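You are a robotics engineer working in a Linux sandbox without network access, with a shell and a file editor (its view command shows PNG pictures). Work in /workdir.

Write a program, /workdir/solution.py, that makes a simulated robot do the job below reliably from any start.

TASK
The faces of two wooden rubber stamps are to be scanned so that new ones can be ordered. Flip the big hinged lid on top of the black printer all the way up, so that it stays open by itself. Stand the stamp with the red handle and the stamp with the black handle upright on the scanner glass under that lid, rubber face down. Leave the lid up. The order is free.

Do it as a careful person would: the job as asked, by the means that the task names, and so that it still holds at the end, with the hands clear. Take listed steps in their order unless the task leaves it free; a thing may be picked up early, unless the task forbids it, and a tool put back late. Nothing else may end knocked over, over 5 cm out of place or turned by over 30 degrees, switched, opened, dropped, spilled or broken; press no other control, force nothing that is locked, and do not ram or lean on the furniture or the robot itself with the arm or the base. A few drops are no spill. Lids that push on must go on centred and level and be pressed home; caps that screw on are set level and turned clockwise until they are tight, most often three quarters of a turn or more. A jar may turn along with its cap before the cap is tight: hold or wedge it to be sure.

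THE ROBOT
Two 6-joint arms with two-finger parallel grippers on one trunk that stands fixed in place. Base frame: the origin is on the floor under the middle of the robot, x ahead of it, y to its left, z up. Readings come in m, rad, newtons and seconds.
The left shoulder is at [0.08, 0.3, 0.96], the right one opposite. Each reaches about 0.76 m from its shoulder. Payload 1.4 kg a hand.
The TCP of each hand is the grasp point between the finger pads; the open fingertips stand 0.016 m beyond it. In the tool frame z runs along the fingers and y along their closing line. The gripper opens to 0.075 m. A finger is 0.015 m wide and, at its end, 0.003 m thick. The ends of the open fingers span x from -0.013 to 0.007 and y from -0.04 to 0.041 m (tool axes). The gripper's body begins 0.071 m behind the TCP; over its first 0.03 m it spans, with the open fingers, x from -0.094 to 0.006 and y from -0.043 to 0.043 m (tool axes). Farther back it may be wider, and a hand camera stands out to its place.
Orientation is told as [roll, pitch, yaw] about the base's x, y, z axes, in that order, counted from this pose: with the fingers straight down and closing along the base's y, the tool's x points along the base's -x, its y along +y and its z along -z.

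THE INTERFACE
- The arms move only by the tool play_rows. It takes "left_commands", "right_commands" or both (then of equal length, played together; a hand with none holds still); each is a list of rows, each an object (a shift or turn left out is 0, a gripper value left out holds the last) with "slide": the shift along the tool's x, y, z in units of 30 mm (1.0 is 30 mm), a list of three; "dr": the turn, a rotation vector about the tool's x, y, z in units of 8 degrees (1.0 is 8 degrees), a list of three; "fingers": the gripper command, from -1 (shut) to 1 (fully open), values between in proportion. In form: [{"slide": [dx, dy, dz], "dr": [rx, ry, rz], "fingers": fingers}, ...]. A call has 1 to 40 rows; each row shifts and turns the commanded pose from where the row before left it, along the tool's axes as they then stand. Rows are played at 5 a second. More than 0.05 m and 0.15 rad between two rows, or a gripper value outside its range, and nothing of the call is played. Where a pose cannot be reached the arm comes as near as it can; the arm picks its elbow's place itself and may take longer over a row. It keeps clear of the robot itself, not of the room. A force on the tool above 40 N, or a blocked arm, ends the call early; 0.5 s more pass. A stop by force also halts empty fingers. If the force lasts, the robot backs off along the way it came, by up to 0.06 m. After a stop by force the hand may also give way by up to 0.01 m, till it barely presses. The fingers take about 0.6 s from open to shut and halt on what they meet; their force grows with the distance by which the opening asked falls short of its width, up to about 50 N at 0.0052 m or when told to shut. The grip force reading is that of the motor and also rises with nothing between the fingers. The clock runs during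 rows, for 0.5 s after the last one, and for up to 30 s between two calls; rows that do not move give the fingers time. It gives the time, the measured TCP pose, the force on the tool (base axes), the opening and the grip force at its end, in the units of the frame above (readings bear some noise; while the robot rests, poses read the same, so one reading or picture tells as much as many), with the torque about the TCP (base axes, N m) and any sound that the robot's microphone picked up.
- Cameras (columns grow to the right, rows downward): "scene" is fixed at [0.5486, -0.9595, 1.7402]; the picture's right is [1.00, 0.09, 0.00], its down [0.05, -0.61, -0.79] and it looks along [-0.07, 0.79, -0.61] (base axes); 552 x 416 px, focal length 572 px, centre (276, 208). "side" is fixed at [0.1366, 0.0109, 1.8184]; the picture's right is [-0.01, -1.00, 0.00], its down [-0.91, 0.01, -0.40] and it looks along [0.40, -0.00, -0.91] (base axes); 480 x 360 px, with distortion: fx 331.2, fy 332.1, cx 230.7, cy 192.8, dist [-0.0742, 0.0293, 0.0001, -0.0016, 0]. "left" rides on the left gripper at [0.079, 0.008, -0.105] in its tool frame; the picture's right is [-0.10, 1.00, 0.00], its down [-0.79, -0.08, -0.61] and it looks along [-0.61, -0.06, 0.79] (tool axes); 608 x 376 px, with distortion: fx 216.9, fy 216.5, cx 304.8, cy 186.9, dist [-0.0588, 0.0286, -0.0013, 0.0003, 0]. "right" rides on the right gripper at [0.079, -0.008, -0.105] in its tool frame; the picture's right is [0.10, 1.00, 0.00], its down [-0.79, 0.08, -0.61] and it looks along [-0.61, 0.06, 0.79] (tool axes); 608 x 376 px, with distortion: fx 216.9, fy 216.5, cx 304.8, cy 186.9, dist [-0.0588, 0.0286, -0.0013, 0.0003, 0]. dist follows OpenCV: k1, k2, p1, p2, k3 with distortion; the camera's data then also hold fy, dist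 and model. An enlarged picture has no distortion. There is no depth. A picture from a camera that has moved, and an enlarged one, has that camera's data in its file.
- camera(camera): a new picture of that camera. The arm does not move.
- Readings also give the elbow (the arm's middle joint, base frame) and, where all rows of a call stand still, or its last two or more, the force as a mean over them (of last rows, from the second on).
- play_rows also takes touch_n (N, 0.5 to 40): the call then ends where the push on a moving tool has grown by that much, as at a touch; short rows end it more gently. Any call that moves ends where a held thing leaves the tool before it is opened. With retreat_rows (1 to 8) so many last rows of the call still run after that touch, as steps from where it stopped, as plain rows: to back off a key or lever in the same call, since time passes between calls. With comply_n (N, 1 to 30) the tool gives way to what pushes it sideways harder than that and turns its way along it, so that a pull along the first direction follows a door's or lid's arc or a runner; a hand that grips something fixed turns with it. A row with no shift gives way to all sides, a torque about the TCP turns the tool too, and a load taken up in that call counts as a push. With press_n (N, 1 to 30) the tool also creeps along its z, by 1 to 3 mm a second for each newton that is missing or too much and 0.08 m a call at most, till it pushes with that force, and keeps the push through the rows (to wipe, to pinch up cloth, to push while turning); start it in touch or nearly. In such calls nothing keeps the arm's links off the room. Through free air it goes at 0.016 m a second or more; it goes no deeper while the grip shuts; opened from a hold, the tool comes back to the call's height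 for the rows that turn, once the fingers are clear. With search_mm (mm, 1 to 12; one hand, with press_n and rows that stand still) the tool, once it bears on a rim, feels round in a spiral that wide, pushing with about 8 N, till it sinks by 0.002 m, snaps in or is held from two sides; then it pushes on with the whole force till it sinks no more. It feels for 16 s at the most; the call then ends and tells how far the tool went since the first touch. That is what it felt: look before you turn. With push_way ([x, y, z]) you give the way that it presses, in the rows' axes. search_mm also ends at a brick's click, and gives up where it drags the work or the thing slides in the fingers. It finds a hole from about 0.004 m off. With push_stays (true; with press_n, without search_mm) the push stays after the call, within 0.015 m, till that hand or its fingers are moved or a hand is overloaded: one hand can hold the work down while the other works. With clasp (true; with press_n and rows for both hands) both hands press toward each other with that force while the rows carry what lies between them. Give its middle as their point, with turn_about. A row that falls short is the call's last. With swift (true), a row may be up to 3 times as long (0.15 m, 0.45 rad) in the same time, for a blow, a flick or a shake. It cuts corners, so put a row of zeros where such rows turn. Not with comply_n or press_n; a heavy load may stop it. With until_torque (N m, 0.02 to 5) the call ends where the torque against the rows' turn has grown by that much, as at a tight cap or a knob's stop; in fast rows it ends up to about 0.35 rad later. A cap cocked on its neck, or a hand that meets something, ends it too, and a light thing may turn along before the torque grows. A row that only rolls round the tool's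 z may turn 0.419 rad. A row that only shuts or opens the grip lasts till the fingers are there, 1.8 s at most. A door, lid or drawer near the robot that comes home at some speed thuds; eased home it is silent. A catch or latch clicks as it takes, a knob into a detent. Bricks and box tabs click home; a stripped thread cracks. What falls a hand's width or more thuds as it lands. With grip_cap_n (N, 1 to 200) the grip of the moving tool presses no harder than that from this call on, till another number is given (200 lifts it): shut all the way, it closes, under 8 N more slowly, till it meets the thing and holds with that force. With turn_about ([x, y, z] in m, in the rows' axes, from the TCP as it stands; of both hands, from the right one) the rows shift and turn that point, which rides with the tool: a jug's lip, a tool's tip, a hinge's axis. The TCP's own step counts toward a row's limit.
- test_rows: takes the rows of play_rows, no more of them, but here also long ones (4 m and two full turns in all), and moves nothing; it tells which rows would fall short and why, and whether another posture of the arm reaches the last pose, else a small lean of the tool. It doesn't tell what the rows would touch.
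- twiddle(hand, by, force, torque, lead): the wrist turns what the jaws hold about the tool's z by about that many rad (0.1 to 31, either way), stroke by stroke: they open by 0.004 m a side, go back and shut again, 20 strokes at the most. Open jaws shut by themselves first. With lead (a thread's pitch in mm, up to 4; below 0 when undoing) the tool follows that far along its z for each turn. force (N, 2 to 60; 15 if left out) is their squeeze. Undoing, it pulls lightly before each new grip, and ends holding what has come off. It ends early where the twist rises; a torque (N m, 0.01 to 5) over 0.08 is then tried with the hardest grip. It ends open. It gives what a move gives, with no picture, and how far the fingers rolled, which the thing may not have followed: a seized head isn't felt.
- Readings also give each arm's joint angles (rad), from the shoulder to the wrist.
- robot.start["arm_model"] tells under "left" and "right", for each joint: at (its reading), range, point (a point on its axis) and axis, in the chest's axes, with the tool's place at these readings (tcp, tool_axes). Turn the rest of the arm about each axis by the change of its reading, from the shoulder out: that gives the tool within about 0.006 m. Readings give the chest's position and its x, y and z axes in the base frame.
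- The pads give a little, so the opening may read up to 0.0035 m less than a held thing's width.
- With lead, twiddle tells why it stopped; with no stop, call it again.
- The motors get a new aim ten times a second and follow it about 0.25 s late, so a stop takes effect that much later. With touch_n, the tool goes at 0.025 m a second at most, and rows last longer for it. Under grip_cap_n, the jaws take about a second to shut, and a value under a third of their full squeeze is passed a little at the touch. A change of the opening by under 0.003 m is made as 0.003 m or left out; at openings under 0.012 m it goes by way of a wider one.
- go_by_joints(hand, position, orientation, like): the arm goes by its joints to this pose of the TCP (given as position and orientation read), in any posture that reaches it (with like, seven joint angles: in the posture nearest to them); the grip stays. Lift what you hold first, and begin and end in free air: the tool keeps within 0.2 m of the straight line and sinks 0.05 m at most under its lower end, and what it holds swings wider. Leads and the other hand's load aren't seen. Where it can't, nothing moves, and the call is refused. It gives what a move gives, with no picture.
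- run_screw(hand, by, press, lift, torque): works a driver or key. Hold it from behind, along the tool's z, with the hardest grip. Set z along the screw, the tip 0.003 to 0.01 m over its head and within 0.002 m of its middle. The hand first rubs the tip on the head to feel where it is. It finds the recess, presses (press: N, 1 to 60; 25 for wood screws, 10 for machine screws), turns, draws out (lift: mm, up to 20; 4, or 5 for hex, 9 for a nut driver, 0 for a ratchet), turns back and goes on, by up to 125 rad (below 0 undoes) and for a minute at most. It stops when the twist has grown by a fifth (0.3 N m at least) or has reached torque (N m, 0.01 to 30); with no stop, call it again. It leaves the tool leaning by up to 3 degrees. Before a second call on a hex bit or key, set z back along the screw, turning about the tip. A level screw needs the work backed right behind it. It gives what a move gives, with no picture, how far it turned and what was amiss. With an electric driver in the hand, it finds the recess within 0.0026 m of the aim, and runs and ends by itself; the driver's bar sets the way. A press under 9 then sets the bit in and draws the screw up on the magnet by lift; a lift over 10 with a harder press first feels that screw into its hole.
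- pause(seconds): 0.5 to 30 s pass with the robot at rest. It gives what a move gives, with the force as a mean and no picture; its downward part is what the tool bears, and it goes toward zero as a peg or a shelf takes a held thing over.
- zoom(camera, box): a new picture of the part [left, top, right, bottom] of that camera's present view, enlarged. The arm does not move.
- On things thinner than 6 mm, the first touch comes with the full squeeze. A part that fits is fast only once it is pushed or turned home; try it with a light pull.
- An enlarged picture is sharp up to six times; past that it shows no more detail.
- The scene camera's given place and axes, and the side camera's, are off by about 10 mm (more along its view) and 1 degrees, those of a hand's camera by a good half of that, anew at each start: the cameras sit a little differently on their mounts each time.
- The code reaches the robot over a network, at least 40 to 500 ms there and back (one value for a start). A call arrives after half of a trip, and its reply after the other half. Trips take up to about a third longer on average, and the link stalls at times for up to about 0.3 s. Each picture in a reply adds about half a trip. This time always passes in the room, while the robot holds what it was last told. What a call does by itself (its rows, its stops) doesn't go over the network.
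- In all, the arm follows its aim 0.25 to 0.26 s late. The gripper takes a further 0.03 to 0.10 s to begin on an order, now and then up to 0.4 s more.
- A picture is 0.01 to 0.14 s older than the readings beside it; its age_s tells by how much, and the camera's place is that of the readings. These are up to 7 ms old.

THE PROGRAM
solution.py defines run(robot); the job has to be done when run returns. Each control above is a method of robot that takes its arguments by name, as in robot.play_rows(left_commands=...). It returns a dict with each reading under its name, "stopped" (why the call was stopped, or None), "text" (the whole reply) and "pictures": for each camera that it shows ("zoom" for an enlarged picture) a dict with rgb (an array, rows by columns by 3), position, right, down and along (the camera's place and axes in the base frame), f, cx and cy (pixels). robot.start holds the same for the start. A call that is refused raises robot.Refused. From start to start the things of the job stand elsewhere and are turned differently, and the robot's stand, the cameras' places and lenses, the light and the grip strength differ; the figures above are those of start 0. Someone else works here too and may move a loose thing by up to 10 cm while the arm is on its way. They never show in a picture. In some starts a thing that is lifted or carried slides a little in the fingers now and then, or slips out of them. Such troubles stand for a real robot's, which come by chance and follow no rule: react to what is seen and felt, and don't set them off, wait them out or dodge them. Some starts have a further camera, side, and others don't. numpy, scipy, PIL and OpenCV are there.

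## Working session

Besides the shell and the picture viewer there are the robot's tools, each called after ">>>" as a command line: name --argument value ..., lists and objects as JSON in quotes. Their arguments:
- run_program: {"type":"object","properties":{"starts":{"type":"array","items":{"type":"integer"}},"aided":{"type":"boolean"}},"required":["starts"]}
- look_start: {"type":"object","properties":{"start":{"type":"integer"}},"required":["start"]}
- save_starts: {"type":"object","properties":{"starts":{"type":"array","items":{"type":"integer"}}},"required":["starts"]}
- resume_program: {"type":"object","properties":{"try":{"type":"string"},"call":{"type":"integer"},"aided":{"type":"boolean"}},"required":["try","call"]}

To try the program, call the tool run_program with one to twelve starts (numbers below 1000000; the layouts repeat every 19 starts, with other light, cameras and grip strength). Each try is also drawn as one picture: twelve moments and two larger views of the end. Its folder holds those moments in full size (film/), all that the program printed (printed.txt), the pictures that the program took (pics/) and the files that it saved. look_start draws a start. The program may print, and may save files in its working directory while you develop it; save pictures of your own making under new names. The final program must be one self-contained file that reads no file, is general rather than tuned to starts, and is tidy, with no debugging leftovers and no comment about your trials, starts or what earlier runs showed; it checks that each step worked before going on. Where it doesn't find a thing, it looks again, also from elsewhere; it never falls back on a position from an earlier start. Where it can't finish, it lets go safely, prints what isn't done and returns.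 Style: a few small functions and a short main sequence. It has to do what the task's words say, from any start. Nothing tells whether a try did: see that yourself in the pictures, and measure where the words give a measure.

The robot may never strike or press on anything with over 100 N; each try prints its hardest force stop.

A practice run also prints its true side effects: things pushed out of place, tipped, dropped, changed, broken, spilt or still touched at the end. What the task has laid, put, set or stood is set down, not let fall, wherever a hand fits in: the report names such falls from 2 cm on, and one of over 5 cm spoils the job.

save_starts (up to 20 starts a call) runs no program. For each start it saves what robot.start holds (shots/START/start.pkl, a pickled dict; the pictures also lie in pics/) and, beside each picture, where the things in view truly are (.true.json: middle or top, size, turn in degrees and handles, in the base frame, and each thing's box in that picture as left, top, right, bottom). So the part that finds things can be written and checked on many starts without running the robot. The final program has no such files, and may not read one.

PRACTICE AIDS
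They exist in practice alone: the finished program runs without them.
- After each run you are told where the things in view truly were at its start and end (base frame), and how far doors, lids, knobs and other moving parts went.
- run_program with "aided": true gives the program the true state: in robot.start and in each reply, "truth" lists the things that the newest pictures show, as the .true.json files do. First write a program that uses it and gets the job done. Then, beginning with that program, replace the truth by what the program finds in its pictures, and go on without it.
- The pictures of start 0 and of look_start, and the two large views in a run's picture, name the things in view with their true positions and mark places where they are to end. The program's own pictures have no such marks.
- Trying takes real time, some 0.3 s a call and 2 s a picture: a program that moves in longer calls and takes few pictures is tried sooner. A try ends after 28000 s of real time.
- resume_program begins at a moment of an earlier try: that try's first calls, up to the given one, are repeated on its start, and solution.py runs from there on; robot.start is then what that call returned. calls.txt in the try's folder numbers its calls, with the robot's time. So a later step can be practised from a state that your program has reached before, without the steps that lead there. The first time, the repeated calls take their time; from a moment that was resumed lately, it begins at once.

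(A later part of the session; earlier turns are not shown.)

```bash
cd /workdir && cat dev/main.py
```

```text
"""Flips the printer's scanner lid up and stands both rubber stamps on the glass.

The left hand's camera finds the lid's label and the stamps by colour and fits their known shapes
to the outlines. The right hand feels for the lid's edge and lifts it with one fingertip. The left
hand carries each stamp by its knob. Lengths are in m, angles in degrees.
"""
import itertools
from collections import namedtuple

import cv2
import numpy as np
from scipy.optimize import least_squares
from scipy.spatial.transform import Rotation

UP = np.array([0.0, 0.0, 1.0])
DESK, GLASS, LID = 0.72, 0.842, 0.864  # heights of the three surfaces

# The printer's frame has its origin in the middle of the shut lid's top front edge.
LABEL_AT, LABEL_HALF = np.array([0.031, 0.11, 0.0]), (0.025, 0.0175, 0.0)
GLASS_AT, GLASS_HALF = np.array([0.124, 0.0, GLASS - LID]), (0.105, 0.13, 0.0)
BODY_AT, BODY_HALF = np.array([0.142, -0.032, -0.07]), (0.144, 0.182, 0.074)
HINGE = 0.255

# A stamp's wooden block, and how far its knob's ridge and its rubber face lie from the block's middle.
BLOCK_HALF, TO_KNOB, TO_FACE = (0.0248, 0.012, 0.0066), 0.043, 0.0115
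HANDLE = [(0.0066, 0.0057), (0.03, 0.0046), (TO_KNOB, 0.0121), (0.0565, 0.0073)]  # heights and radii

# In the tool's frame: joint springs, the pads' middle, and balls (x, y, z, radius) around the low parts.
STIFFNESS = np.array([80.0, 80.0, 80.0, 10.0, 10.0, 10.0])
PADS, OPEN = np.array([-0.003, 0.0, 0.0]), 0.046
LOWER_TIP, SHUT_TIPS = np.array([-0.003, 0.03, 0.016]), np.array([0.0, 0.0, 0.016])
GRASP_TILT = 63  # at more tilt than this the camera would meet the desk
SEEKING, LIFTING = (-18, 65, -87), (-18, 80, -87)  # heading, tilt and roll of the hand at the lid
HAND = np.array([[0, 0.025, 0.016, 0.01], [0, -0.025, 0.016, 0.01], [0, 0.035, -0.05, 0.028],
                 [0, -0.035, -0.05, 0.028], [0.085, 0.008, -0.113, 0.04]])

COLOURS = {"red", "black"}
Stamp = namedtuple("Stamp", "colour middle axes")


class Unfinished(Exception):
    """A step that could not be done."""


# ---------------------------------------------------------------- geometry

def spin(order, angles):
    return Rotation.from_euler(order, angles, degrees=True).as_matrix()


def aim(yaw, tilt, roll=0):
    """Tool axes with the fingers tilted from straight down toward the heading yaw."""
    return spin("ZY", [yaw, -tilt]) @ np.diag([-1.0, 1.0, -1.0]) @ spin("z", roll)


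def heading(yaw):
    return spin("z", yaw)[:, 0]


def corners(half):
    return np.array(list(itertools.product((-1, 1), repeat=3))) * half


def rings(profile):
    return np.array([radius * heading(yaw) + height * UP for height, radius in profile for yaw in range(0, 360, 15)])


STAMP_PARTS = [corners(BLOCK_HALF), rings(HANDLE[:2]), rings(HANDLE[1:])]
STANDING = [spin("z", yaw) for yaw in range(0, 180, 45)]
LYING = [spin("z", yaw) @ tip for tip in (spin("x", 90), spin("y", 107)) for yaw in range(0, 360, 45)]


def stands(stamp):
    return stamp.axes[2, 2] > 0.9


def box_distance(points, middle, half):
    return np.linalg.norm((np.abs(points - middle) - half).clip(0), axis=-1)


class Frame:
    """A level frame, given by its origin and its heading."""

    def __init__(self, origin=(0, 0, 0), yaw=0.0):
        self.origin, self.yaw, self.axes = np.array(origin, float), yaw, spin("z", yaw)

    def world(self, points):
        return self.origin + np.asarray(points) @ self.axes.T

    def local(self, points):
        return (points - self.origin) @ self.axes


# ---------------------------------------------------------------- the arms

class Arm:
    """One arm. Its moves place the tool point `tip` and are told in the axes of `frame`."""

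    def __init__(self, robot, hand):
        self.robot, self.hand, self.reading = robot, hand, robot.start
        model, chest = robot.start["arm_model"][hand], np.array(robot.start["chest position"])
        free = np.ptp(model["range"], axis=1) > 0
        self.zero, self.range = np.array(model["at"])[free], np.array(model["range"])[free]
        self.pivots = np.array(model["point"])[free] + chest
        self.shafts = np.array([a / np.linalg.norm(a) for a in np.array(model["axis"])[free]])
        self.rest = chest + model["tcp"], Rotation.from_matrix(np.transpose(model["tool_axes"])).as_matrix()
        self.frame, self.tip, self.lens_shift = Frame(), PADS, np.zeros(3)
        self.command = self.pose()
        self.goal, self.turn = self.command

    def pose(self):
        place, angles = self.reading[self.hand + "_position"], self.reading[self.hand + "_orientation"]
        return np.array(place), spin("xyz", np.degrees(angles)) @ aim(0, 0)

    def at(self):
        place, axes = self.pose()
        return self.frame.local(place + axes @ self.tip)

    def facing(self):
        """The level direction in which the fingers point."""
        return heading(np.degrees(np.arctan2(self.turn[1, 2], self.turn[0, 2])))

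    def width(self):
        return self.reading[self.hand + "_gripper_width"]

    def holds(self):
        return self.width() > 0.006

    def force(self):
        return self.reading[self.hand + "_ft_force"] @ self.frame.axes

    def bearing(self, point):
        x, y, _ = point - self.pivots[0]
        return np.degrees(np.arctan2(y, x))

    def forward(self, joints):
        """The tip's place, the tool's axes, and how both change with each joint."""
        turn, shift, pivots, shafts = np.eye(3), np.zeros(3), [], []
        for pivot, shaft, angle in zip(self.pivots, self.shafts, joints - self.zero):
            pivots.append(turn @ pivot + shift)
            shafts.append(turn @ shaft)
            turn = turn @ cv2.Rodrigues(shaft * angle)[0]
            shift = pivots[-1] - turn @ pivot
        axes = turn @ self.rest[1]
        place = turn @ self.rest[0] + shift + axes @ self.tip
        return place, axes, np.hstack([np.cross(shafts, place - pivots), 0.2 * np.array(shafts)]).T

    def solve(self, point, axes):
        """Joint angles that bring the tip nearest to a pose, and by how much they miss it."""
        joints = self.zero
        for _ in range(100):
            place, turn, rates = self.forward(joints)
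            miss = np.r_[point - place, 0.2 * Rotation.from_matrix(axes @ turn.T).as_rotvec()]
            if np.linalg.norm(miss) < 1e-4:
                break
            change = rates.T @ np.linalg.solve(rates @ rates.T + 1e-4 * np.eye(6), miss)
            joints = np.clip(joints + change * min(1, 0.4 / np.abs(change).max()), *(self.range + [0.005, -0.005]).T)
        return joints, np.linalg.norm(miss)

    def reaches(self, point, axes):
        """Whether the arm gets there with its elbow well bent; a stretched arm does not hold still."""
        joints, miss = self.solve(point, axes)
        return miss < 0.001 and joints[2] > np.radians(50)

    def strain(self, point, axes):
        """A cost, in m, for a pose that is out of reach or folds the arm onto itself."""
        joints, miss = self.solve(point, axes)
        return 2 * miss + max(joints[2] - np.radians(157), 0) ** 2

    def move(self, point, turn=None, push=(0, 0, 0), step=0.03, opening=None, **options):
        """Goes straight to a pose, with the soft joints wound up so that the tip pushes with `push` N there."""
        self.goal, self.turn = point, self.turn if turn is None else self.frame.axes @ turn
        joints, _ = self.solve(self.frame.world(point), self.turn)
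        joints = joints + self.frame.axes @ push @ self.forward(joints)[2][:3] / STIFFNESS
        place, axes, _ = self.forward(np.clip(joints, *(self.range + [0.005, -0.005]).T))
        return self.play(self.rows_to(place - axes @ self.tip, axes, step), opening, **options)

    def rows_to(self, place, axes, step):
        """Rows that take the command to a pose. They are rounded, and each makes up for the rounding before it."""
        here, held = self.command
        count = max(np.linalg.norm(place - here) / step, Rotation.from_matrix(held.T @ axes).magnitude() / 0.12)
        rows = []
        for left in range(int(np.clip(np.ceil(count), 1, 40)), 0, -1):
            slide = ((place - here) @ held / left / 0.03).round(2)
            twist = (Rotation.from_matrix(held.T @ axes).as_rotvec(degrees=True) / left / 8).round(2)
            here, held = here + held @ slide * 0.03, held @ Rotation.from_rotvec(8 * twist, degrees=True).as_matrix()
            rows.append({"slide": slide.tolist(), "dr": twist.tolist()})
        self.command = here, held
        return rows

    def stand_by(self, point, yaw, tilt, opening=None):
        """Goes to a pose in free air, drawn back toward the shoulder as far as the arm needs."""
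        places = [point - back * heading(self.bearing(point)) for back in np.arange(0, 0.2, 0.015)]
        self.move(next((p for p in places if self.reaches(p, aim(yaw, tilt))), point), aim(yaw, tilt), opening=opening)

    def play(self, rows, opening=None, **options):
        """Plays rows, and tells whether they ran to their end."""
        if opening is not None:
            rows[0]["fingers"] = 2 * opening / 0.075 - 1
        self.reading = self.robot.play_rows(**{self.hand + "_commands": rows}, **options)
        short = self.reading["stopped"] or "out of reach" in self.reading["text"]
        if short:
            self.command = self.pose()
        return not short

    def grip(self, opening, **options):
        self.play([{}, {}], opening, **options)

    def look(self, box=None):
        if box is None:
            picture = self.robot.camera(camera=self.hand)["pictures"][self.hand]
        else:
            picture = self.robot.zoom(camera=self.hand, box=box)["pictures"]["zoom"]
        return View(picture, self.lens_shift)


# ---------------------------------------------------------------- seeing

class View:
    """A picture with its camera's place, and its colours freed of their cast."""

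    def __init__(self, picture, lens_shift):
        self.axes = np.array([picture["right"], picture["down"], picture["along"]])
        self.place = picture["position"] + lens_shift @ self.axes
        self.focal, self.bend = picture["f"], np.array(picture.get("dist", np.zeros(5)), float)
        self.lens = np.array([[self.focal, 0, picture["cx"]], [0, picture.get("fy", self.focal), picture["cy"]], [0, 0, 1]])
        rgb = cv2.GaussianBlur(picture["rgb"].astype(np.float32), (0, 0), 0.8) + 4
        usable = rgb[(rgb.max(2) > 30) & (rgb.max(2) < 245)]
        self.rgb = rgb / np.median(usable / usable[:, 1:2], axis=0)
        self.size = np.array(rgb.shape[1::-1])
        red, green, blue = self.rgb.transpose(2, 0, 1)
        warmth, hue = (red - blue) / (red + 5), (green - blue) / np.maximum(red - blue, 1)
        self.woodiness = ((warmth - 0.2) / 0.3).clip(0, 1) * (hue > 0.27) * (hue < 0.62) * (red > 30)
        self.wood, self.red = self.woodiness > 0.62, (warmth > 0.39) & (hue <= 0.27) & (red > 30)

    def flat(self, pixels):
        return cv2.undistortPoints(np.array(pixels, float).reshape(-1, 1, 2), self.lens, self.bend)[:, 0]

    def ray(self, pixel):
        way = np.append(self.flat(pixel), 1) @ self.axes
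        return way / np.linalg.norm(way)

    def on_level(self, pixel, height):
        way = self.ray(pixel)
        return self.place + way * (height - self.place[2]) / min(way[2], -0.02)

    def pixels(self, points):
        seen = (np.reshape(points, (-1, 3)) - self.place) @ self.axes.T
        return cv2.projectPoints(seen, np.zeros(3), np.zeros(3), self.lens, self.bend)[0][:, 0]

    def scale(self, point):
        """Pixels to the metre at a point."""
        return self.focal / max((point - self.place) @ self.axes[2], 0.02)

    def patch(self, point, radius):
        """Mask of the pixels that look at a ball."""
        mask = np.zeros(self.wood.shape, np.uint8)
        middle = self.pixels(point)[0].clip(-9999, 9999).astype(int)
        return cv2.circle(mask, middle.tolist(), int(radius * self.scale(point)) + 1, 1, -1) > 0

    def ring(self, outline, near, far):
        """Mask of a band round an outline."""
        outside = cv2.fillConvexPoly(np.ones(self.wood.shape, np.uint8), cv2.convexHull(outline), 0)
        distance = cv2.distanceTransform(outside, cv2.DIST_L2, 3)
        return (distance > near) & (distance <= far)

    def box(self, point, radius):
        """A part of the picture, of the picture's own shape, that holds a ball."""
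        half = self.size / self.size[1] * np.clip(radius * self.scale(point), self.size[1] / 12, self.size[1] / 2)
        middle = self.pixels(point)[0].clip(half, self.size - half)
        return np.r_[middle - half, middle + half].round().astype(int).tolist()

    def fit(self, outline, half, middle, poses):
        """Fits a box to the convex parts of an outline. Gives its middle, its axes and the misfit in m."""
        hull = cv2.convexHull(outline)
        rim = self.flat([p for p in outline[::1 + len(outline) // 160] if (p > 0).all() and (p < self.size - 1).all()
                         and cv2.pointPolygonTest(hull, p.tolist(), True) < 2])

        def placed(x, pose):
            return x[:3], Rotation.from_euler("zxy", x[3:]).as_matrix() @ pose

        def gaps(x, pose):
            place, axes = placed(x, pose)
            seen = (place + corners(half) @ axes.T - self.place) @ self.axes.T
            shape = seen[:, :2] / seen[:, 2:].clip(0.01)
            shape = shape[cv2.convexHull(shape.astype(np.float32), returnPoints=False)[:, 0]]
            normals = (np.roll(shape, -1, 0) - shape)[:, ::-1] * [1, -1]
            normals /= np.linalg.norm(normals, axis=1, keepdims=True) + 1e-12
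            outside = (rim @ normals.T - (shape * normals).sum(1)).max(1) * self.focal - 1
            return np.r_[outside / 1.5, x[4:] / 0.05]

        tries = [(least_squares(gaps, np.r_[middle, 0, 0, 0], args=(pose,), loss="soft_l1", max_nfev=40,
                                x_scale=[0.01] * 3 + [0.1] * 3), pose) for pose in poses]
        best, pose = min(tries, key=lambda t: t[0].cost)
        return *placed(best.x, pose), 1.5 * np.abs(best.fun).mean() / self.scale(best.x[:3])

    def match(self, middle, axes, reach):
        """Shifts a stamp's block to where its outline lies best on the wood's, and gives its middle."""
        margin = int(reach * self.scale(middle))
        wood, best = np.pad(self.woodiness.astype(np.float32), margin), (-1, middle)
        for share in 1 + np.linspace(-1, 1, 11) * reach / np.linalg.norm(middle - self.place):
            place = self.place + share * (middle - self.place)
            hull = cv2.convexHull((16 * self.pixels(place + STAMP_PARTS[0] @ axes.T)).astype(np.int32))
            shape = cv2.dilate(cv2.fillConvexPoly(np.zeros(self.wood.shape, np.float32), hull, 1, shift=4), None)
            edge = shape - cv2.GaussianBlur(shape, (0, 0), margin / 6.5)
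            _, score, _, shift = cv2.minMaxLoc(cv2.matchTemplate(wood, edge / (edge.clip(0).sum() + 1), cv2.TM_CCORR))
            if score > best[0]:
< truncated lines 309-452 >
...     if best > 0.8:
            break
    return stamp


def stamps_in_view(arm, place, within):
    """The stamps that are seen near a place and on its level, by colour."""
    view, stamps = arm.look(), []
    for outline in outlines(view.wood, 30):
        guess = view.on_level(outline.mean(0), place[2])
        area = cv2.contourArea(outline) / view.scale(guess) ** 2
        around = view.rgb[view.ring(outline, 3, 8)]
        if np.linalg.norm(guess - place) < within and 1e-4 < area < 5e-3 and np.mean(around[:, 2] > 0.65 * around[:, 0]) > 0.55:
            stamps.append(measure_stamp(arm.look(view.box(guess + 0.012 * UP, 0.06)), guess))
    stamps = [s for s in stamps if s and abs(s.middle[2] - place[2]) < 0.06]
    return {s.colour: s for s in sorted(stamps, key=lambda s: -np.linalg.norm(s.middle - place))}


def follow(arm, stamp, leans=(0,)):
    """Finds a stamp again near where it is expected, leaning aside by one of the angles, whatever is behind it; or None."""
    view = arm.look(arm.look().box(stamp.middle + 0.02 * stamp.axes[:, 2], 0.055))
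    poses = [Rotation.from_rotvec(lean * arm.facing(), degrees=True).as_matrix() @ stamp.axes for lean in leans]
    score, middle, axes = max((view.snap(view.match(stamp.middle, p, 0.028), p) for p in poses), key=lambda fit: fit[0])
    return Stamp(stamp.colour, middle, axes) if score > 0.55 else None


def survey(arm, stations, place, within, wanted, expected=()):
    """The stamps round a place by colour, looked for from one station after another until the wanted ones are seen."""
    stamps, place = {}, place + TO_FACE * UP
    for point, yaw, tilt in stations:
        arm.stand_by(point, yaw, tilt, opening=0)
        stamps = stamps_in_view(arm, place, within) | stamps
        stamps |= {s.colour: s for s in [follow(arm, s) for s in expected if s.colour not in stamps] if s}
        if wanted <= set(stamps):
            break
    return {c: s._replace(middle=np.append(s.middle[:2], place[2])) for c, s in stamps.items()}


def survey_desk(arm, wanted):
    stations = [((0.36, 0.26, 0.99), -10, 20), ((0.48, 0.25, 0.99), -15, 22), ((0.33, 0.15, 1.0), -30, 12),
                ((0.34, 0.27, 0.96), -8, 0), ((0.42, 0.36, 1.0), 10, 15), ((0.42, 0.0, 1.02), -50, 15)]
    return survey(arm, stations, np.array([0.5, 0.18, DESK]), 0.4, wanted)


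def survey_glass(arm, spot, stamps):
    yaw = arm.bearing(spot)
    stations = [(spot - back * heading(yaw + swing) + height * UP, yaw + swing, tilt)
                for swing, back, height, tilt in [(0, 0.11, 0.18, 40), (-25, 0.11, 0.14, 45), (15, 0.17, 0.18, 30)]]
    wanted = COLOURS - {c for c, s in stamps.items() if s.middle[2] < GLASS}
    return survey(arm, stations, spot, 0.2, wanted, [s for s in stamps.values() if s.middle[2] > GLASS])


def lid_stands(arm, printer):
    """Whether the upright lid is seen, dark before the wall."""
    upper = printer.world([HINGE - 0.02, 0.08, 0.18])
    arm.move([0.42, 0.28, 1.05], aim(arm.bearing(upper) + 18, 58), opening=0)
    view = arm.look()
    return np.median(view.rgb[view.patch(upper, 0.02)]) < 0.5 * np.percentile(view.rgb, 70)


# ---------------------------------------------------------------- the lid

def touch_top(arm, y):
    """Height at which the fingertip comes to rest on the shut lid."""
    arm.move([0.035, y, 0.045], aim(*SEEKING))
    arm.move([0.035, y, -0.035], step=0.006)
    top = arm.at()[2]
    arm.move([0.035, y, top + 0.03], step=0.015)
    return top


def touch_edge(arm, y, top):
    """Creeps toward the lid's front edge. Gives where it is, or None if the lid stands open."""
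    arm.move([-0.055, y, top + 0.025], aim(*SEEKING), step=0.015, opening=0.06)
    arm.move([-0.046, y, top - 0.014], step=0.015)
    for x in np.arange(-0.036, 0.045, 0.004):
        arm.move([x, y, top - 0.014], step=0.003)
        if x - arm.at()[0] > 0.0052:
            return arm.at()[0]
    return None


def prise_lid(arm, y, top, edge):
    """Slides the fingertip squarely into the slot under the lid and twists it, so that the catch gives without a jerk."""
    arm.move([edge + 0.005, y, top - 0.055], step=0.004)
    if arm.at()[2] < top - 0.033:
        return False
    arm.move(arm.at(), push=(8, 0, -2), step=0.004)
    seat = arm.at()[2]
    arm.move(arm.at(), aim(*LIFTING), push=(10, 0, 0), step=0.008)
    for lift in np.arange(5, 18, 2):
        for roll, push in (-90, (10, 0, 0)), (-65, (10, 0, 0)), (-35, (10, 0, 2)), (-35, (8, 0, lift)):
            x, _, z = arm.at()
            arm.move([x, y, z], aim(0, 88, roll), push=push, step=0.008)
            if arm.at()[2] > seat + 0.025:
                return True
    arm.move(arm.at(), aim(*LIFTING), step=0.008)
    return False


def lid_angle(arm, hinge):
    """The angle of a lid that rests on the fingertip."""
    x, _, z = arm.at() - hinge
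    return np.degrees(np.arctan2(z, -x) + np.arcsin(0.018 / np.hypot(x, z)))


def under_lid(hinge, angle, radius):
    return hinge + spin("y", angle) @ [-radius, 0, -0.018]


def swing_lid(arm, hinge, radius, until):
    """Pushes the lid round its hinge from below, as hard as it needs, with the hand ever more in line with the arm."""
    last = [12 + arm.bearing(arm.frame.world(under_lid(hinge, 80, radius))) - arm.frame.yaw, 100, -90]
    force = 3
    for _ in range(20):
        angle = min(lid_angle(arm, hinge) + 12, until + 4)
        share = np.clip((angle - 25) / 50, 0, 1)
        turn = aim(*((1 - share) * np.array(LIFTING) + share * np.array(last)))
        arm.move(under_lid(hinge, angle, radius), turn, push=force * spin("y", angle)[:, 2], step=0.012)
        force = np.clip(force + 0.3 * (angle - lid_angle(arm, hinge)), 0, 25)
        if lid_angle(arm, hinge) > until:
            return


def ease_home(arm, hinge):
    """Eases the lid against its stop, and tells whether the stop was felt as a jump in lag and force."""
    (_, y, z), efforts = arm.at(), []
    for x in hinge[0] + np.arange(-0.043, 0.006, 0.002):
        moved = arm.move([x, y, z], step=0.001)
        efforts.append((x - arm.at()[0]) / 0.0025 - arm.force()[0] / 12)
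        if not moved or efforts[-1] > np.median(efforts) + 1:
            return lid_angle(arm, hinge) > 81
    return False


def raise_lid(arm, hinge):
    """Lifts the loose lid's edge, then gets well under the lid with shut fingers and pushes it upright."""
    if lid_angle(arm, hinge) < 20:
        arm.move(arm.at(), aim(*LIFTING), push=(4, 0, 4), step=0.012)
        arm.move(under_lid(hinge, lid_angle(arm, hinge) + 3, 0.215), push=(2, 0, 6), step=0.012)
        swing_lid(arm, hinge, 0.21, 21)
    arm.move([hinge[0] - 0.28, *arm.at()[1:]], aim(*LIFTING), step=0.015)
    arm.tip, hinge = SHUT_TIPS, hinge - [0, 0.02, 0]
    arm.move(under_lid(hinge, 9, 0.28), opening=0)
    arm.move(under_lid(hinge, 12, 0.2), step=0.015)
    swing_lid(arm, hinge, 0.18, 70)
    return ease_home(arm, hinge)


def open_lid(arm, watcher, printer):
    """Opens the lid with a hand that is turned on its side, while the other hand's camera checks the result."""
    arm.move([0.42, -0.2, 0.97], aim(0, 50, -45), opening=0.06)
    arm.frame, arm.tip = printer, LOWER_TIP
    middle = np.interp(printer.origin[0], [0.49, 0.59], [-0.04, -0.085])
    top, front, stops = touch_top(arm, middle), 0.0, 0
    for y in middle + np.array([0, -0.015, 0.015, -0.025, 0.025]):
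        edge = touch_edge(arm, y, top)
        front = front if edge is None else edge
        if edge is None or prise_lid(arm, y, top, edge):
            stops += raise_lid(arm, np.array([front + HINGE, y, top]))
        arm.move(arm.at() - [0.06, 0, 0], step=0.012)
        arm.tip = LOWER_TIP
        arm.move([-0.06, y, top + 0.12], aim(*SEEKING))
        if stops and (stops > 1 or lid_stands(watcher, printer)):
            break
    arm.frame, arm.tip = Frame(), PADS
    arm.move([0.38, -0.32, 1.0], aim(0, 35))
    if stops < 2 and not lid_stands(watcher, printer):
        raise Unfinished("the lid is not up, and no stamp is on the glass")


# ---------------------------------------------------------------- the stamps

def plan_spot(arm, printer, taken):
    """A free place on the glass, nearer its rim the farther off it is, and the least tilt of the hand that reaches it."""
    for tilt in range(46, 72, 2):
        x = GLASS_HALF[0] - np.interp(tilt, [46, 62], [0.06, 0.044])
        y = GLASS_HALF[1] - np.interp(tilt, [46, 64, 70], [0.062, 0.054, 0.044])
        spots = printer.world([GLASS_AT + [dx, dy, 0] for dx in np.arange(0.004 - x, x, 0.004)
                               for dy in np.arange(y - (0 if taken else 0.058), -y, -0.004)])
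        way = heading(arm.bearing(printer.world(GLASS_AT + [-x, y, 0])))
        for other in taken:
            ahead, aside = (spots - other) @ way, (spots - other) @ np.cross(UP, way)
            spots = spots[np.hypot(ahead.clip(None, 0), aside) > 0.069]
        spot = spots[np.argmin(spots @ way)]
        if arm.reaches(spot + 0.08 * UP, aim(arm.bearing(spot), tilt)):
            break
    return spot, tilt


def plan_grasp(arm, printer, stamp, tilt, others):
    """A score for the room that hand and arm have at a stamp, and the heading that gives them most."""
    knob, best = stamp.middle + TO_KNOB * UP, (-1, 0)
    for swing in range(-72, 73, 12):
        yaw = arm.bearing(knob) + swing
        balls = knob + HAND[:, :3] @ aim(yaw, tilt).T
        room = [box_distance(printer.local(balls), BODY_AT, BODY_HALF)]
        room += [box_distance(balls, other.middle + 0.022 * UP, (0.022, 0.022, 0.034)) for other in others]
        strain = arm.strain(knob + 0.03 * UP - 0.02 * heading(yaw), aim(yaw, tilt))
        best = max(best, (min((room - HAND[:, 3]).min(), 0) - 1e-4 * abs(swing) - strain, yaw))
    return best


def plan_move(arm, printer, stamp, stamps):
    """A score for taking this stamp next, with its colour, its spot on the glass and the hand's tilt there."""
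    others = [other for other in stamps.values() if other is not stamp]
    spot, tilt = plan_spot(arm, printer, [other.middle - TO_FACE * UP for other in others if other.middle[2] > GLASS])
    return plan_grasp(arm, printer, stamp, min(tilt, GRASP_TILT), others)[0], stamp.colour, spot, tilt


def approach(arm, printer, stamp, tilt, others):
    """Looks at a stamp from above, then takes the open hand to just short of it. Gives the stamp, or None if it has gone."""
    yaw, place = arm.bearing(stamp.middle), stamp.middle
    arm.stand_by(place + 0.15 * UP - 0.02 * heading(yaw), yaw, 25, opening=0.06)
    seen = stamps_in_view(arm, place, 0.15)
    stamp = seen.pop(stamp.colour, None)
    if not stamp or not stands(stamp) or np.linalg.norm(stamp.middle - place) > 0.05:
        return None
    yaw = plan_grasp(arm, printer, stamp, tilt, (others | seen).values())[1]
    before = stamp.middle + TO_KNOB * stamp.axes[:, 2] + 0.03 * UP - 0.02 * heading(yaw)
    arrived = arm.move(before + 0.06 * UP, aim(yaw, tilt)) and arm.move(before, step=0.015)
    return stamp if arrived else None


def close_in(arm, stamp):
    """Brings the open fingers round a stamp's knob, looking again at every step. Gives the stamp, or None."""
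    goal = arm.goal
    for slack in (0, 1, 1, 1.3, 1.6, 2):
        stamp = follow(arm, stamp)
        if not stamp or not stands(stamp):
            return None
        miss = stamp.middle + (TO_KNOB - 0.001) * stamp.axes[:, 2] - arm.at()
        if np.linalg.norm(miss @ arm.turn / [0.0035, 0.003, 0.006]) < slack:
            return stamp
        goal = goal + miss
        if not (arm.move(goal + 0.03 * UP - 0.02 * arm.facing(), step=0.015, opening=OPEN) and arm.move(goal, step=0.01)):
            break
    return None


def set_down(arm, goal):
    """Lowers the held stamp toward `goal`, and past it, until the surface bears it and the hand no longer follows."""
    arm.move(goal + 0.018 * UP, step=0.005)
    arm.move(goal - 0.006 * UP, step=0.003)
    for depth in np.arange(0.01, 0.04, 0.004):
        before = arm.at()[2]
        arm.move(goal - depth * UP, step=0.004)
        if before - arm.at()[2] < 0.0015 and arm.at()[2] - arm.goal[2] > 0.013:
            break


def carry(arm, stamp, spot, tilt):
    """Takes the stamp between the fingers to a spot on the glass. Gives it as it stands there, or None if it was lost."""
    arm.grip(0.03)
    arm.grip(0, grip_cap_n=25)
    way, start, axes = heading(arm.bearing(spot)), arm.at(), arm.pose()[1]
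    goal = spot + (start[2] - (GLASS if start[2] > GLASS else DESK) + 0.003) * UP
    rise = np.append((start - 0.02 * heading(arm.bearing(start)))[:2], goal[2] + 0.04)
    for point, turn in [(start + 0.03 * UP, None), (rise, None), (goal - 0.11 * way + 0.04 * UP, aim(arm.bearing(spot), tilt)),
                        (goal - 0.035 * way + 0.035 * UP, None)]:
        if not arm.holds():
            return None
        arm.move(point, turn, step=0.015)
    change = arm.pose()[1] @ axes.T
    unslid = stamp._replace(middle=arm.at() + change @ (stamp.middle - start), axes=change @ stamp.axes)
    if arm.holds():
        set_down(arm, goal + unslid.middle - (follow(arm, unslid, (0, -15, 15)) or unslid).middle)
    return unslid._replace(middle=spot + TO_FACE * UP) if arm.holds() else None


def withdraw(arm):
    """Opens the fingers and takes the hand up and away."""
    arm.grip(OPEN)
    arm.move(arm.at() + 0.045 * UP - 0.035 * arm.facing(), step=0.008)
    arm.move(np.append(arm.at()[:2], 1.0))


def place_stamps(arm, printer):
    """Moves stamps to the glass until both are seen standing where they were set down."""
    stamps, spots, placed = {}, {}, set()
    for _ in range(8):
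        stamps |= survey_desk(arm, COLOURS - placed)
        moves = [plan_move(arm, printer, s, stamps) for c, s in stamps.items() if c not in placed and stands(s)]
        if not moves:
            break
        _, colour, spot, tilt = max(moves, key=lambda move: move[0])
        stamp = approach(arm, printer, stamps.pop(colour), min(tilt, GRASP_TILT), stamps)
        stamp = stamp and close_in(arm, stamp)
        stamp = stamp and carry(arm, stamp, spot, tilt)
        if stamp:
            stamps[colour], spots[colour] = stamp, spot
        withdraw(arm)
        seen = survey_glass(arm, spot, stamps)
        placed = {c for c in spots.keys() & seen if stands(seen[c]) and np.linalg.norm(seen[c].middle - spots[c]) < 0.05}
        stamps |= {c: seen[c] for c in seen.keys() - placed}
        if placed == COLOURS:
            return
    raise Unfinished("not standing on the glass: the stamp with the " + " and the ".join(COLOURS - placed) + " handle")


def run(robot):
    left, right = Arm(robot, "left"), Arm(robot, "right")
    try:
        calibrate_camera(left)
        printer = find_printer(left)
        left.move([0.36, 0.3, 1.0], aim(-10, 20))
        open_lid(right, left, printer)
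        place_stamps(left, printer)
    except (Unfinished, robot.Refused) as reason:
        print("Not done:", reason)
    left.move([0.38, 0.3, 1.02], aim(0, 30))
```

```bash
cd /workdir && cat dev/wrap.py; cat dev/lg.sh; cat dev/ll.sh; ls runs | tail -20; ls runs/056_start4011 runs/056_start4017
```

```text
import sys as _sys, pickle as _pickle
np.set_printoptions(precision=4, suppress=True, linewidth=220)
_LOG = open("log.txt", "w")
def _say(*a): print(*a, file=_LOG, flush=True)
def _truth(r):
    out = []
    for t in r.get("truth", []) or []:
        if t["name"] == "scanner lid": out.append(f"lid {t['now']} piv {t['pivot'][:2]}")
        if "stamp" in t["name"]: out.append(f"{t['name'][:4]} {t['centre']} y{t['yaw']:.0f} t{t['tilt']}")
    return " | ".join(out)
_play = Arm.play
def _logged_play(self, rows, opening=None, **options):
    f = _sys._getframe(2); cmd = self.command
    while f.f_code.co_name in ("_faulty", "p", "move"): f = f.f_back
    ok = _play(self, rows, opening, **options)
    r = self.reading; p, R = self.pose()
    _say(f"{f.f_code.co_name[:10]}:{f.f_lineno} t{r['t']:.0f}", self.at(), "e", np.round(1000 * (p - cmd[0]), 1), np.round(np.degrees(Rotation.from_matrix(R @ cmd[1].T).as_rotvec())), "F", np.round(r[self.hand + "_ft_force"]), "w", self.width(), "el%.0f" % np.degrees(r[self.hand + "_joint angles"][3]), (r["stopped"] or "")[:90] + (" OUT-OF-REACH" if "out of reach" in r["text"] else ""), _truth(r))
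    return ok
Arm.play = _logged_play
def _spy(name, show):
    g = globals(); f = g[name]
    def w(*a, **k):
        out = f(*a, **k); _say("==", name, show(out, *a)); return out
    g[name] = w
_spy("calibrate_camera", lambda o, a: np.round(1000 * a.lens_shift, 1))
_spy("printer_frame", lambda o, *a: (o.origin, round(o.yaw, 1)))
_spy("plan_spot", lambda o, *a: o)
_spy("survey_desk", lambda o, *a: {k: v.middle for k, v in o.items()})
_spy("survey_glass", lambda o, *a: {k: v.middle for k, v in o.items()})
_spy("follow", lambda o, a, s, *_: (_scores(),) + (o and (o.colour, "shift", np.round(1000 * (o.middle - s.middle), 1), "knob-pads in tool", np.round(1000 * (o.middle + TO_KNOB * o.axes[:, 2] - a.at()) @ a.turn, 1)) or ()))
_snap = View.snap; _SC = []
def _logged_snap(self, m, a):
    o = _snap(self, m, a); _SC.append(round(float(o[0]), 2)); return o
View.snap = _logged_snap
def _scores():
    s = sorted(_SC)[::-1][:2]; _SC.clear(); return s
_spy("measure_stamp", lambda o, *a: (_scores(), o and (o.colour, o.middle, o.axes[:, 2].round(2))))
_spy("plan_grasp", lambda o, arm, p, s, *a: (s.colour, round(o[0], 4), round(o[1] - arm.bearing(s.middle))))
for _n in ("touch_top", "touch_edge", "prise_lid", "raise_lid", "lid_stands"): _spy(_n, lambda o, *a: o)
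_spy("close_in", lambda o, *a: bool(o))
_spy("approach", lambda o, *a: bool(o))
_spy("carry", lambda o, *a: bool(o))
#!/bin/bash
# lg.sh run [from-pattern]
sed -n "/${2:-plan_spot}/,\$p" runs/$1/log.txt | sed -E 's/lid [-0-9.]+ piv \[[^]]*\] \|//; s/ F \[[^]]*\]//; s/\] \[[-0-9. ]*\] w/] w/; s/measure_stamp //; s/knob-pads in tool/kp/; s/array//g; s/  +/ /g' | cut -c1-${W:-200}
#!/bin/bash
# lid log
for r in "$@"; do echo "### $r"; sed -n '/== touch_edge/,/survey_desk/p' runs/$r/log.txt | grep -v "^   fit\|^stand_by\|^lid_stands\|survey_desk\|^touch_edge" | sed -E 's/ \| (paid|true).*//; s/  +/ /g; s/stopped in row ([0-9]+) \(right hand\): /STOP\1 /; s/ w 0\.0[0-9]*//; s/swing_lid/sw/; s/prise_lid/pr/; s/piv \[([0-9.]+),[^]]*\]/\1/; s/\] \[[-0-9. ]*\] F/] F/' | awk '/^pr/{last=$0; n++; next} {if(last!=""){print n" x "last; last=""; n=0} print}' | cut -c1-${W:-190}; done
051_start3015
052_start2500
052_start2501
053_start2500
053_start3013
054_start2500
054_start3000
054_start3013
055_start3012
055_start4000
055_start4001
055_start4002
055_start4003
055_start4004
056_start4005
056_start4006
056_start4007
056_start4011
056_start4014
056_start4017
runs/056_start4011:
calls.txt
film
film.png
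pics
printed.txt
solution.py

runs/056_start4017:
calls.txt
film
film.png
pics
printed.txt
solution.py
```

```bash
cd /workdir && sed -n 305,456p dev/main.py
```

```text
            edge = shape - cv2.GaussianBlur(shape, (0, 0), margin / 6.5)
            _, score, _, shift = cv2.minMaxLoc(cv2.matchTemplate(wood, edge / (edge.clip(0).sum() + 1), cv2.TM_CCORR))
            if score > best[0]:
                best = score, place + (np.array(shift) - margin) @ self.axes[:2] / self.scale(place)
        return best[1]

    def silhouette(self, middle, axes):
        """Points along a stamp's outline in its own axes, their outward normals in the picture, and which are wood."""
        shapes = [self.pixels(middle + part @ axes.T).astype(np.float32) for part in STAMP_PARTS]
        orders, found = [cv2.convexHull(shape, returnPoints=False)[:, 0] for shape in shapes], []
        for part, shape, order in zip(STAMP_PARTS, shapes, orders):
            others = [s[o] for s, o in zip(shapes, orders) if s is not shape]
            for a, b in zip(order, np.roll(order, -1)):
                edge, length = shape[b] - shape[a], np.linalg.norm(shape[b] - shape[a])
                for share in np.arange(3, min(length, 600), 6) / length:
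                    if all(cv2.pointPolygonTest(o, (shape[a] + share * edge).tolist(), True) < -2 for o in others):
                        found.append([*part[a] + share * (part[b] - part[a]), *edge[::-1] * [1, -1] / length, shape is shapes[0]])
        found = np.reshape(found, (-1, 6))
        return found[:, :3], found[:, 3:5], found[:, 5] > 0

    def edges(self, pixels, normals, wooden, reach):
        """For each pixel the clearest edge near it along its normal, and how far it can be trusted."""
        layers, steps = np.dstack([np.log(self.rgb + 10), self.woodiness]), np.linspace(-1, 1, 41)
        lines = pixels[:, None] + normals[:, None] * steps[:, None] * reach
        inner, outer = (cv2.remap(layers, (lines + side * normals[:, None]).astype(np.float32), None, cv2.INTER_LINEAR,
                                  borderMode=cv2.BORDER_REPLICATE) for side in (-2, 2))
        jumps = np.where(wooden[:, None], (inner - outer)[..., 3].clip(0), np.linalg.norm((inner - outer)[..., :3], axis=2))
        best = np.arange(len(lines)), (jumps * (1 - 0.5 * steps ** 2)).argmax(1)
        return lines[best], (jumps[best] / 0.3).clip(0, 1)

    def snap(self, middle, axes):
        """Pulls a stamp's outline onto the edges near it. Gives the share of it that they bear out, its middle and its axes."""
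        for reach in np.array([0.005, 0.004, 0.003, 0.002, 0.002]) * self.scale(middle):
            points, normals, wooden = self.silhouette(middle, axes)
            if min(wooden.sum(), (~wooden).sum()) < 5:
                return 0, middle, axes
            edges, trust = self.edges(self.pixels(middle + points @ axes.T), normals, wooden, reach)

            def gaps(x):
                moved = self.pixels(middle + x[:3] + points @ (cv2.Rodrigues(x[3:])[0] @ axes).T)
                return np.r_[trust * ((moved - edges) * normals).sum(1), x[3:] / 0.05]

            best = least_squares(gaps, np.zeros(6), loss="cauchy", f_scale=reach / 8, x_scale=[0.01] * 3 + [0.2] * 3, max_nfev=15)
            middle, axes = middle + best.x[:3], cv2.Rodrigues(best.x[3:])[0] @ axes
        good = (np.abs(best.fun[:-3]) < 0.0007 * self.scale(middle) * trust) & (trust > 0.5)
        return (good[wooden].mean() + good[~wooden].mean()) / 2, middle, axes


def outlines(mask, least, thinnest=3):
    """Outlines of the mask's patches of at least that many pixels, without thin spurs, the largest first."""
    brush = cv2.getStructuringElement(cv2.MORPH_ELLIPSE if thinnest > 3 else cv2.MORPH_RECT, (thinnest, thinnest))
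    mask = cv2.morphologyEx(mask.astype(np.uint8), cv2.MORPH_OPEN, brush)
    found = cv2.findContours(mask, cv2.RETR_EXTERNAL, cv2.CHAIN_APPROX_NONE)[0]
    return sorted((c[:, 0] for c in found if cv2.contourArea(c) >= least), key=cv2.contourArea, reverse=True)


def calibrate_camera(arm):
    """Measures how the camera sits on its mount, from the open fingertips seen against the wall."""
    for yaw in (10, 25, 0):
        arm.move([0.42, 0.33, 1.0], aim(yaw, 65), opening=0.075)
        view, (place, axes) = arm.look(), arm.pose()
        tips = place + np.array([[0.005, -0.039, 0.016], [0.005, 0.039, 0.016]]) @ axes.T
        across = []
        for u, v in view.pixels(tips).astype(int):
            window = view.rgb[v - 30:v + 30, u - 30:u + 30, 1]
            rows, columns = np.nonzero(window < (np.median(window[0]) + window.min()) / 2)
            end = rows <= rows.min() + 2
            way = view.ray([u - 30 + columns[end].mean(), v - 30 + rows.min()])
            across.append(np.eye(3) - np.outer(way, way))
        shift = np.linalg.solve(sum(across), sum(a @ (tip - view.place) for a, tip in zip(across, tips)))
        if np.linalg.norm(shift) < 0.04 and np.linalg.norm(across[0] @ (tips[0] - view.place - shift)) < 0.002:
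            arm.lens_shift = view.axes @ shift
            return


def find_label(view):
    """The outline of the bright label with the orange heading on the black lid, or None."""
    red, _, blue = view.rgb.transpose(2, 0, 1)
    orange = blue < 0.75 * red
    for level in (130, 100, 170, 75):
        for outline in outlines(red > level, 20):
            area = cv2.contourArea(outline) / view.scale(view.on_level(outline.mean(0), LID)) ** 2
            if 1.5e-4 < area < 4e-3:
                inside, around = view.ring(outline, -1, 0), view.ring(outline, 2, 4 + len(outline) / 40)
                on_black = np.percentile(red[around], 80) < 0.5 * np.median(red[inside]) and orange[around].mean() < 0.1
                if on_black and 0.1 < orange[inside].mean() < 0.6:
                    return outline
    return None


def printer_frame(arm, middle, axes):
    """The printer's frame from the label's fitted pose, whose lean shows the error in the hand's own."""
    yaw = (np.degrees(np.arctan2(axes[1, 0], axes[0, 0])) + 90) % 180 - 90
    level = Rotation.align_vectors([UP], [axes[:, 2]])[0].as_matrix()
    origin = arm.at() + level @ (middle - arm.at()) - spin("z", yaw) @ LABEL_AT
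    return Frame([origin[0], origin[1], LID], yaw)


def find_printer(arm):
    """Spots the label from afar and then measures it from close by."""
    for place, yaw, tilt in [((0.42, 0.22, 1.05), -30, 45), ((0.42, 0.08, 1.08), -25, 40), ((0.45, 0.3, 1.1), 0, 35),
                             ((0.42, 0.0, 1.1), -50, 45)]:
        arm.stand_by(place, yaw, tilt)
        view = arm.look()
        outline = find_label(view)
        if outline is None:
            continue
        label = view.on_level(outline.mean(0), LID)
        yaw = arm.bearing(label)
        arm.stand_by(label - 0.03 * heading(yaw) + 0.1 * UP, yaw, 38)
        view = arm.look()
        outline = find_label(view)
        if outline is None:
            continue
        label = view.on_level(outline.mean(0), LID)
        view = arm.look(view.box(label, 0.045))
        outline = find_label(view)
        if outline is not None:
            middle, axes, misfit = view.fit(outline, LABEL_HALF, label, [spin("z", a) for a in (-30, 0, 30)])
            if misfit < 0.0006:
                return printer_frame(arm, middle, axes)
    raise Unfinished("the printer's lid was not found")


def stamp_poses(view, place):
    """Fits of a stamp at rest, first standing and then lying, to the wood that is seen in the direction of `place`."""
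    distance, thick = np.linalg.norm(place - view.place), int(0.0035 * view.scale(place)) | 1
    for poses, thinnest, handicap in (STANDING, 3, 0), (STANDING, thick, 0), (LYING, 3, 0.07):
        found = outlines(view.wood, 1e-4 * view.scale(place) ** 2, thinnest)
        for outline in sorted(found, key=lambda o: np.linalg.norm(o.mean(0) - view.pixels(place)))[:1]:
            guess = view.place + view.ray(outline.mean(0)) * distance
            for pose in poses:
                middle, axes, misfit = view.fit(outline, BLOCK_HALF, guess, [pose])
                if misfit < 0.001 and np.linalg.norm(middle - guess) < 0.5 * distance:
                    score, middle, axes = view.snap(middle, axes)
                    if axes[2, 2] > 0.9 or -0.42 < axes[2, 2] < 0.15:
                        yield score - handicap, middle, axes


def measure_stamp(view, place):
    """The stamp whose block is seen in the direction of `place`, or None."""
    best, stamp = 0.6, None
    for score, middle, axes in stamp_poses(view, place):
        if score > best:
            red = view.red[view.patch(middle + TO_KNOB * axes[:, 2], 0.009)]
            best, stamp = score, Stamp("red" if red.sum() > 0.3 * red.size else "black", middle, axes)
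        if best > 0.8:
            break
    return stamp


def stamps_in_view(arm, place, within):
```

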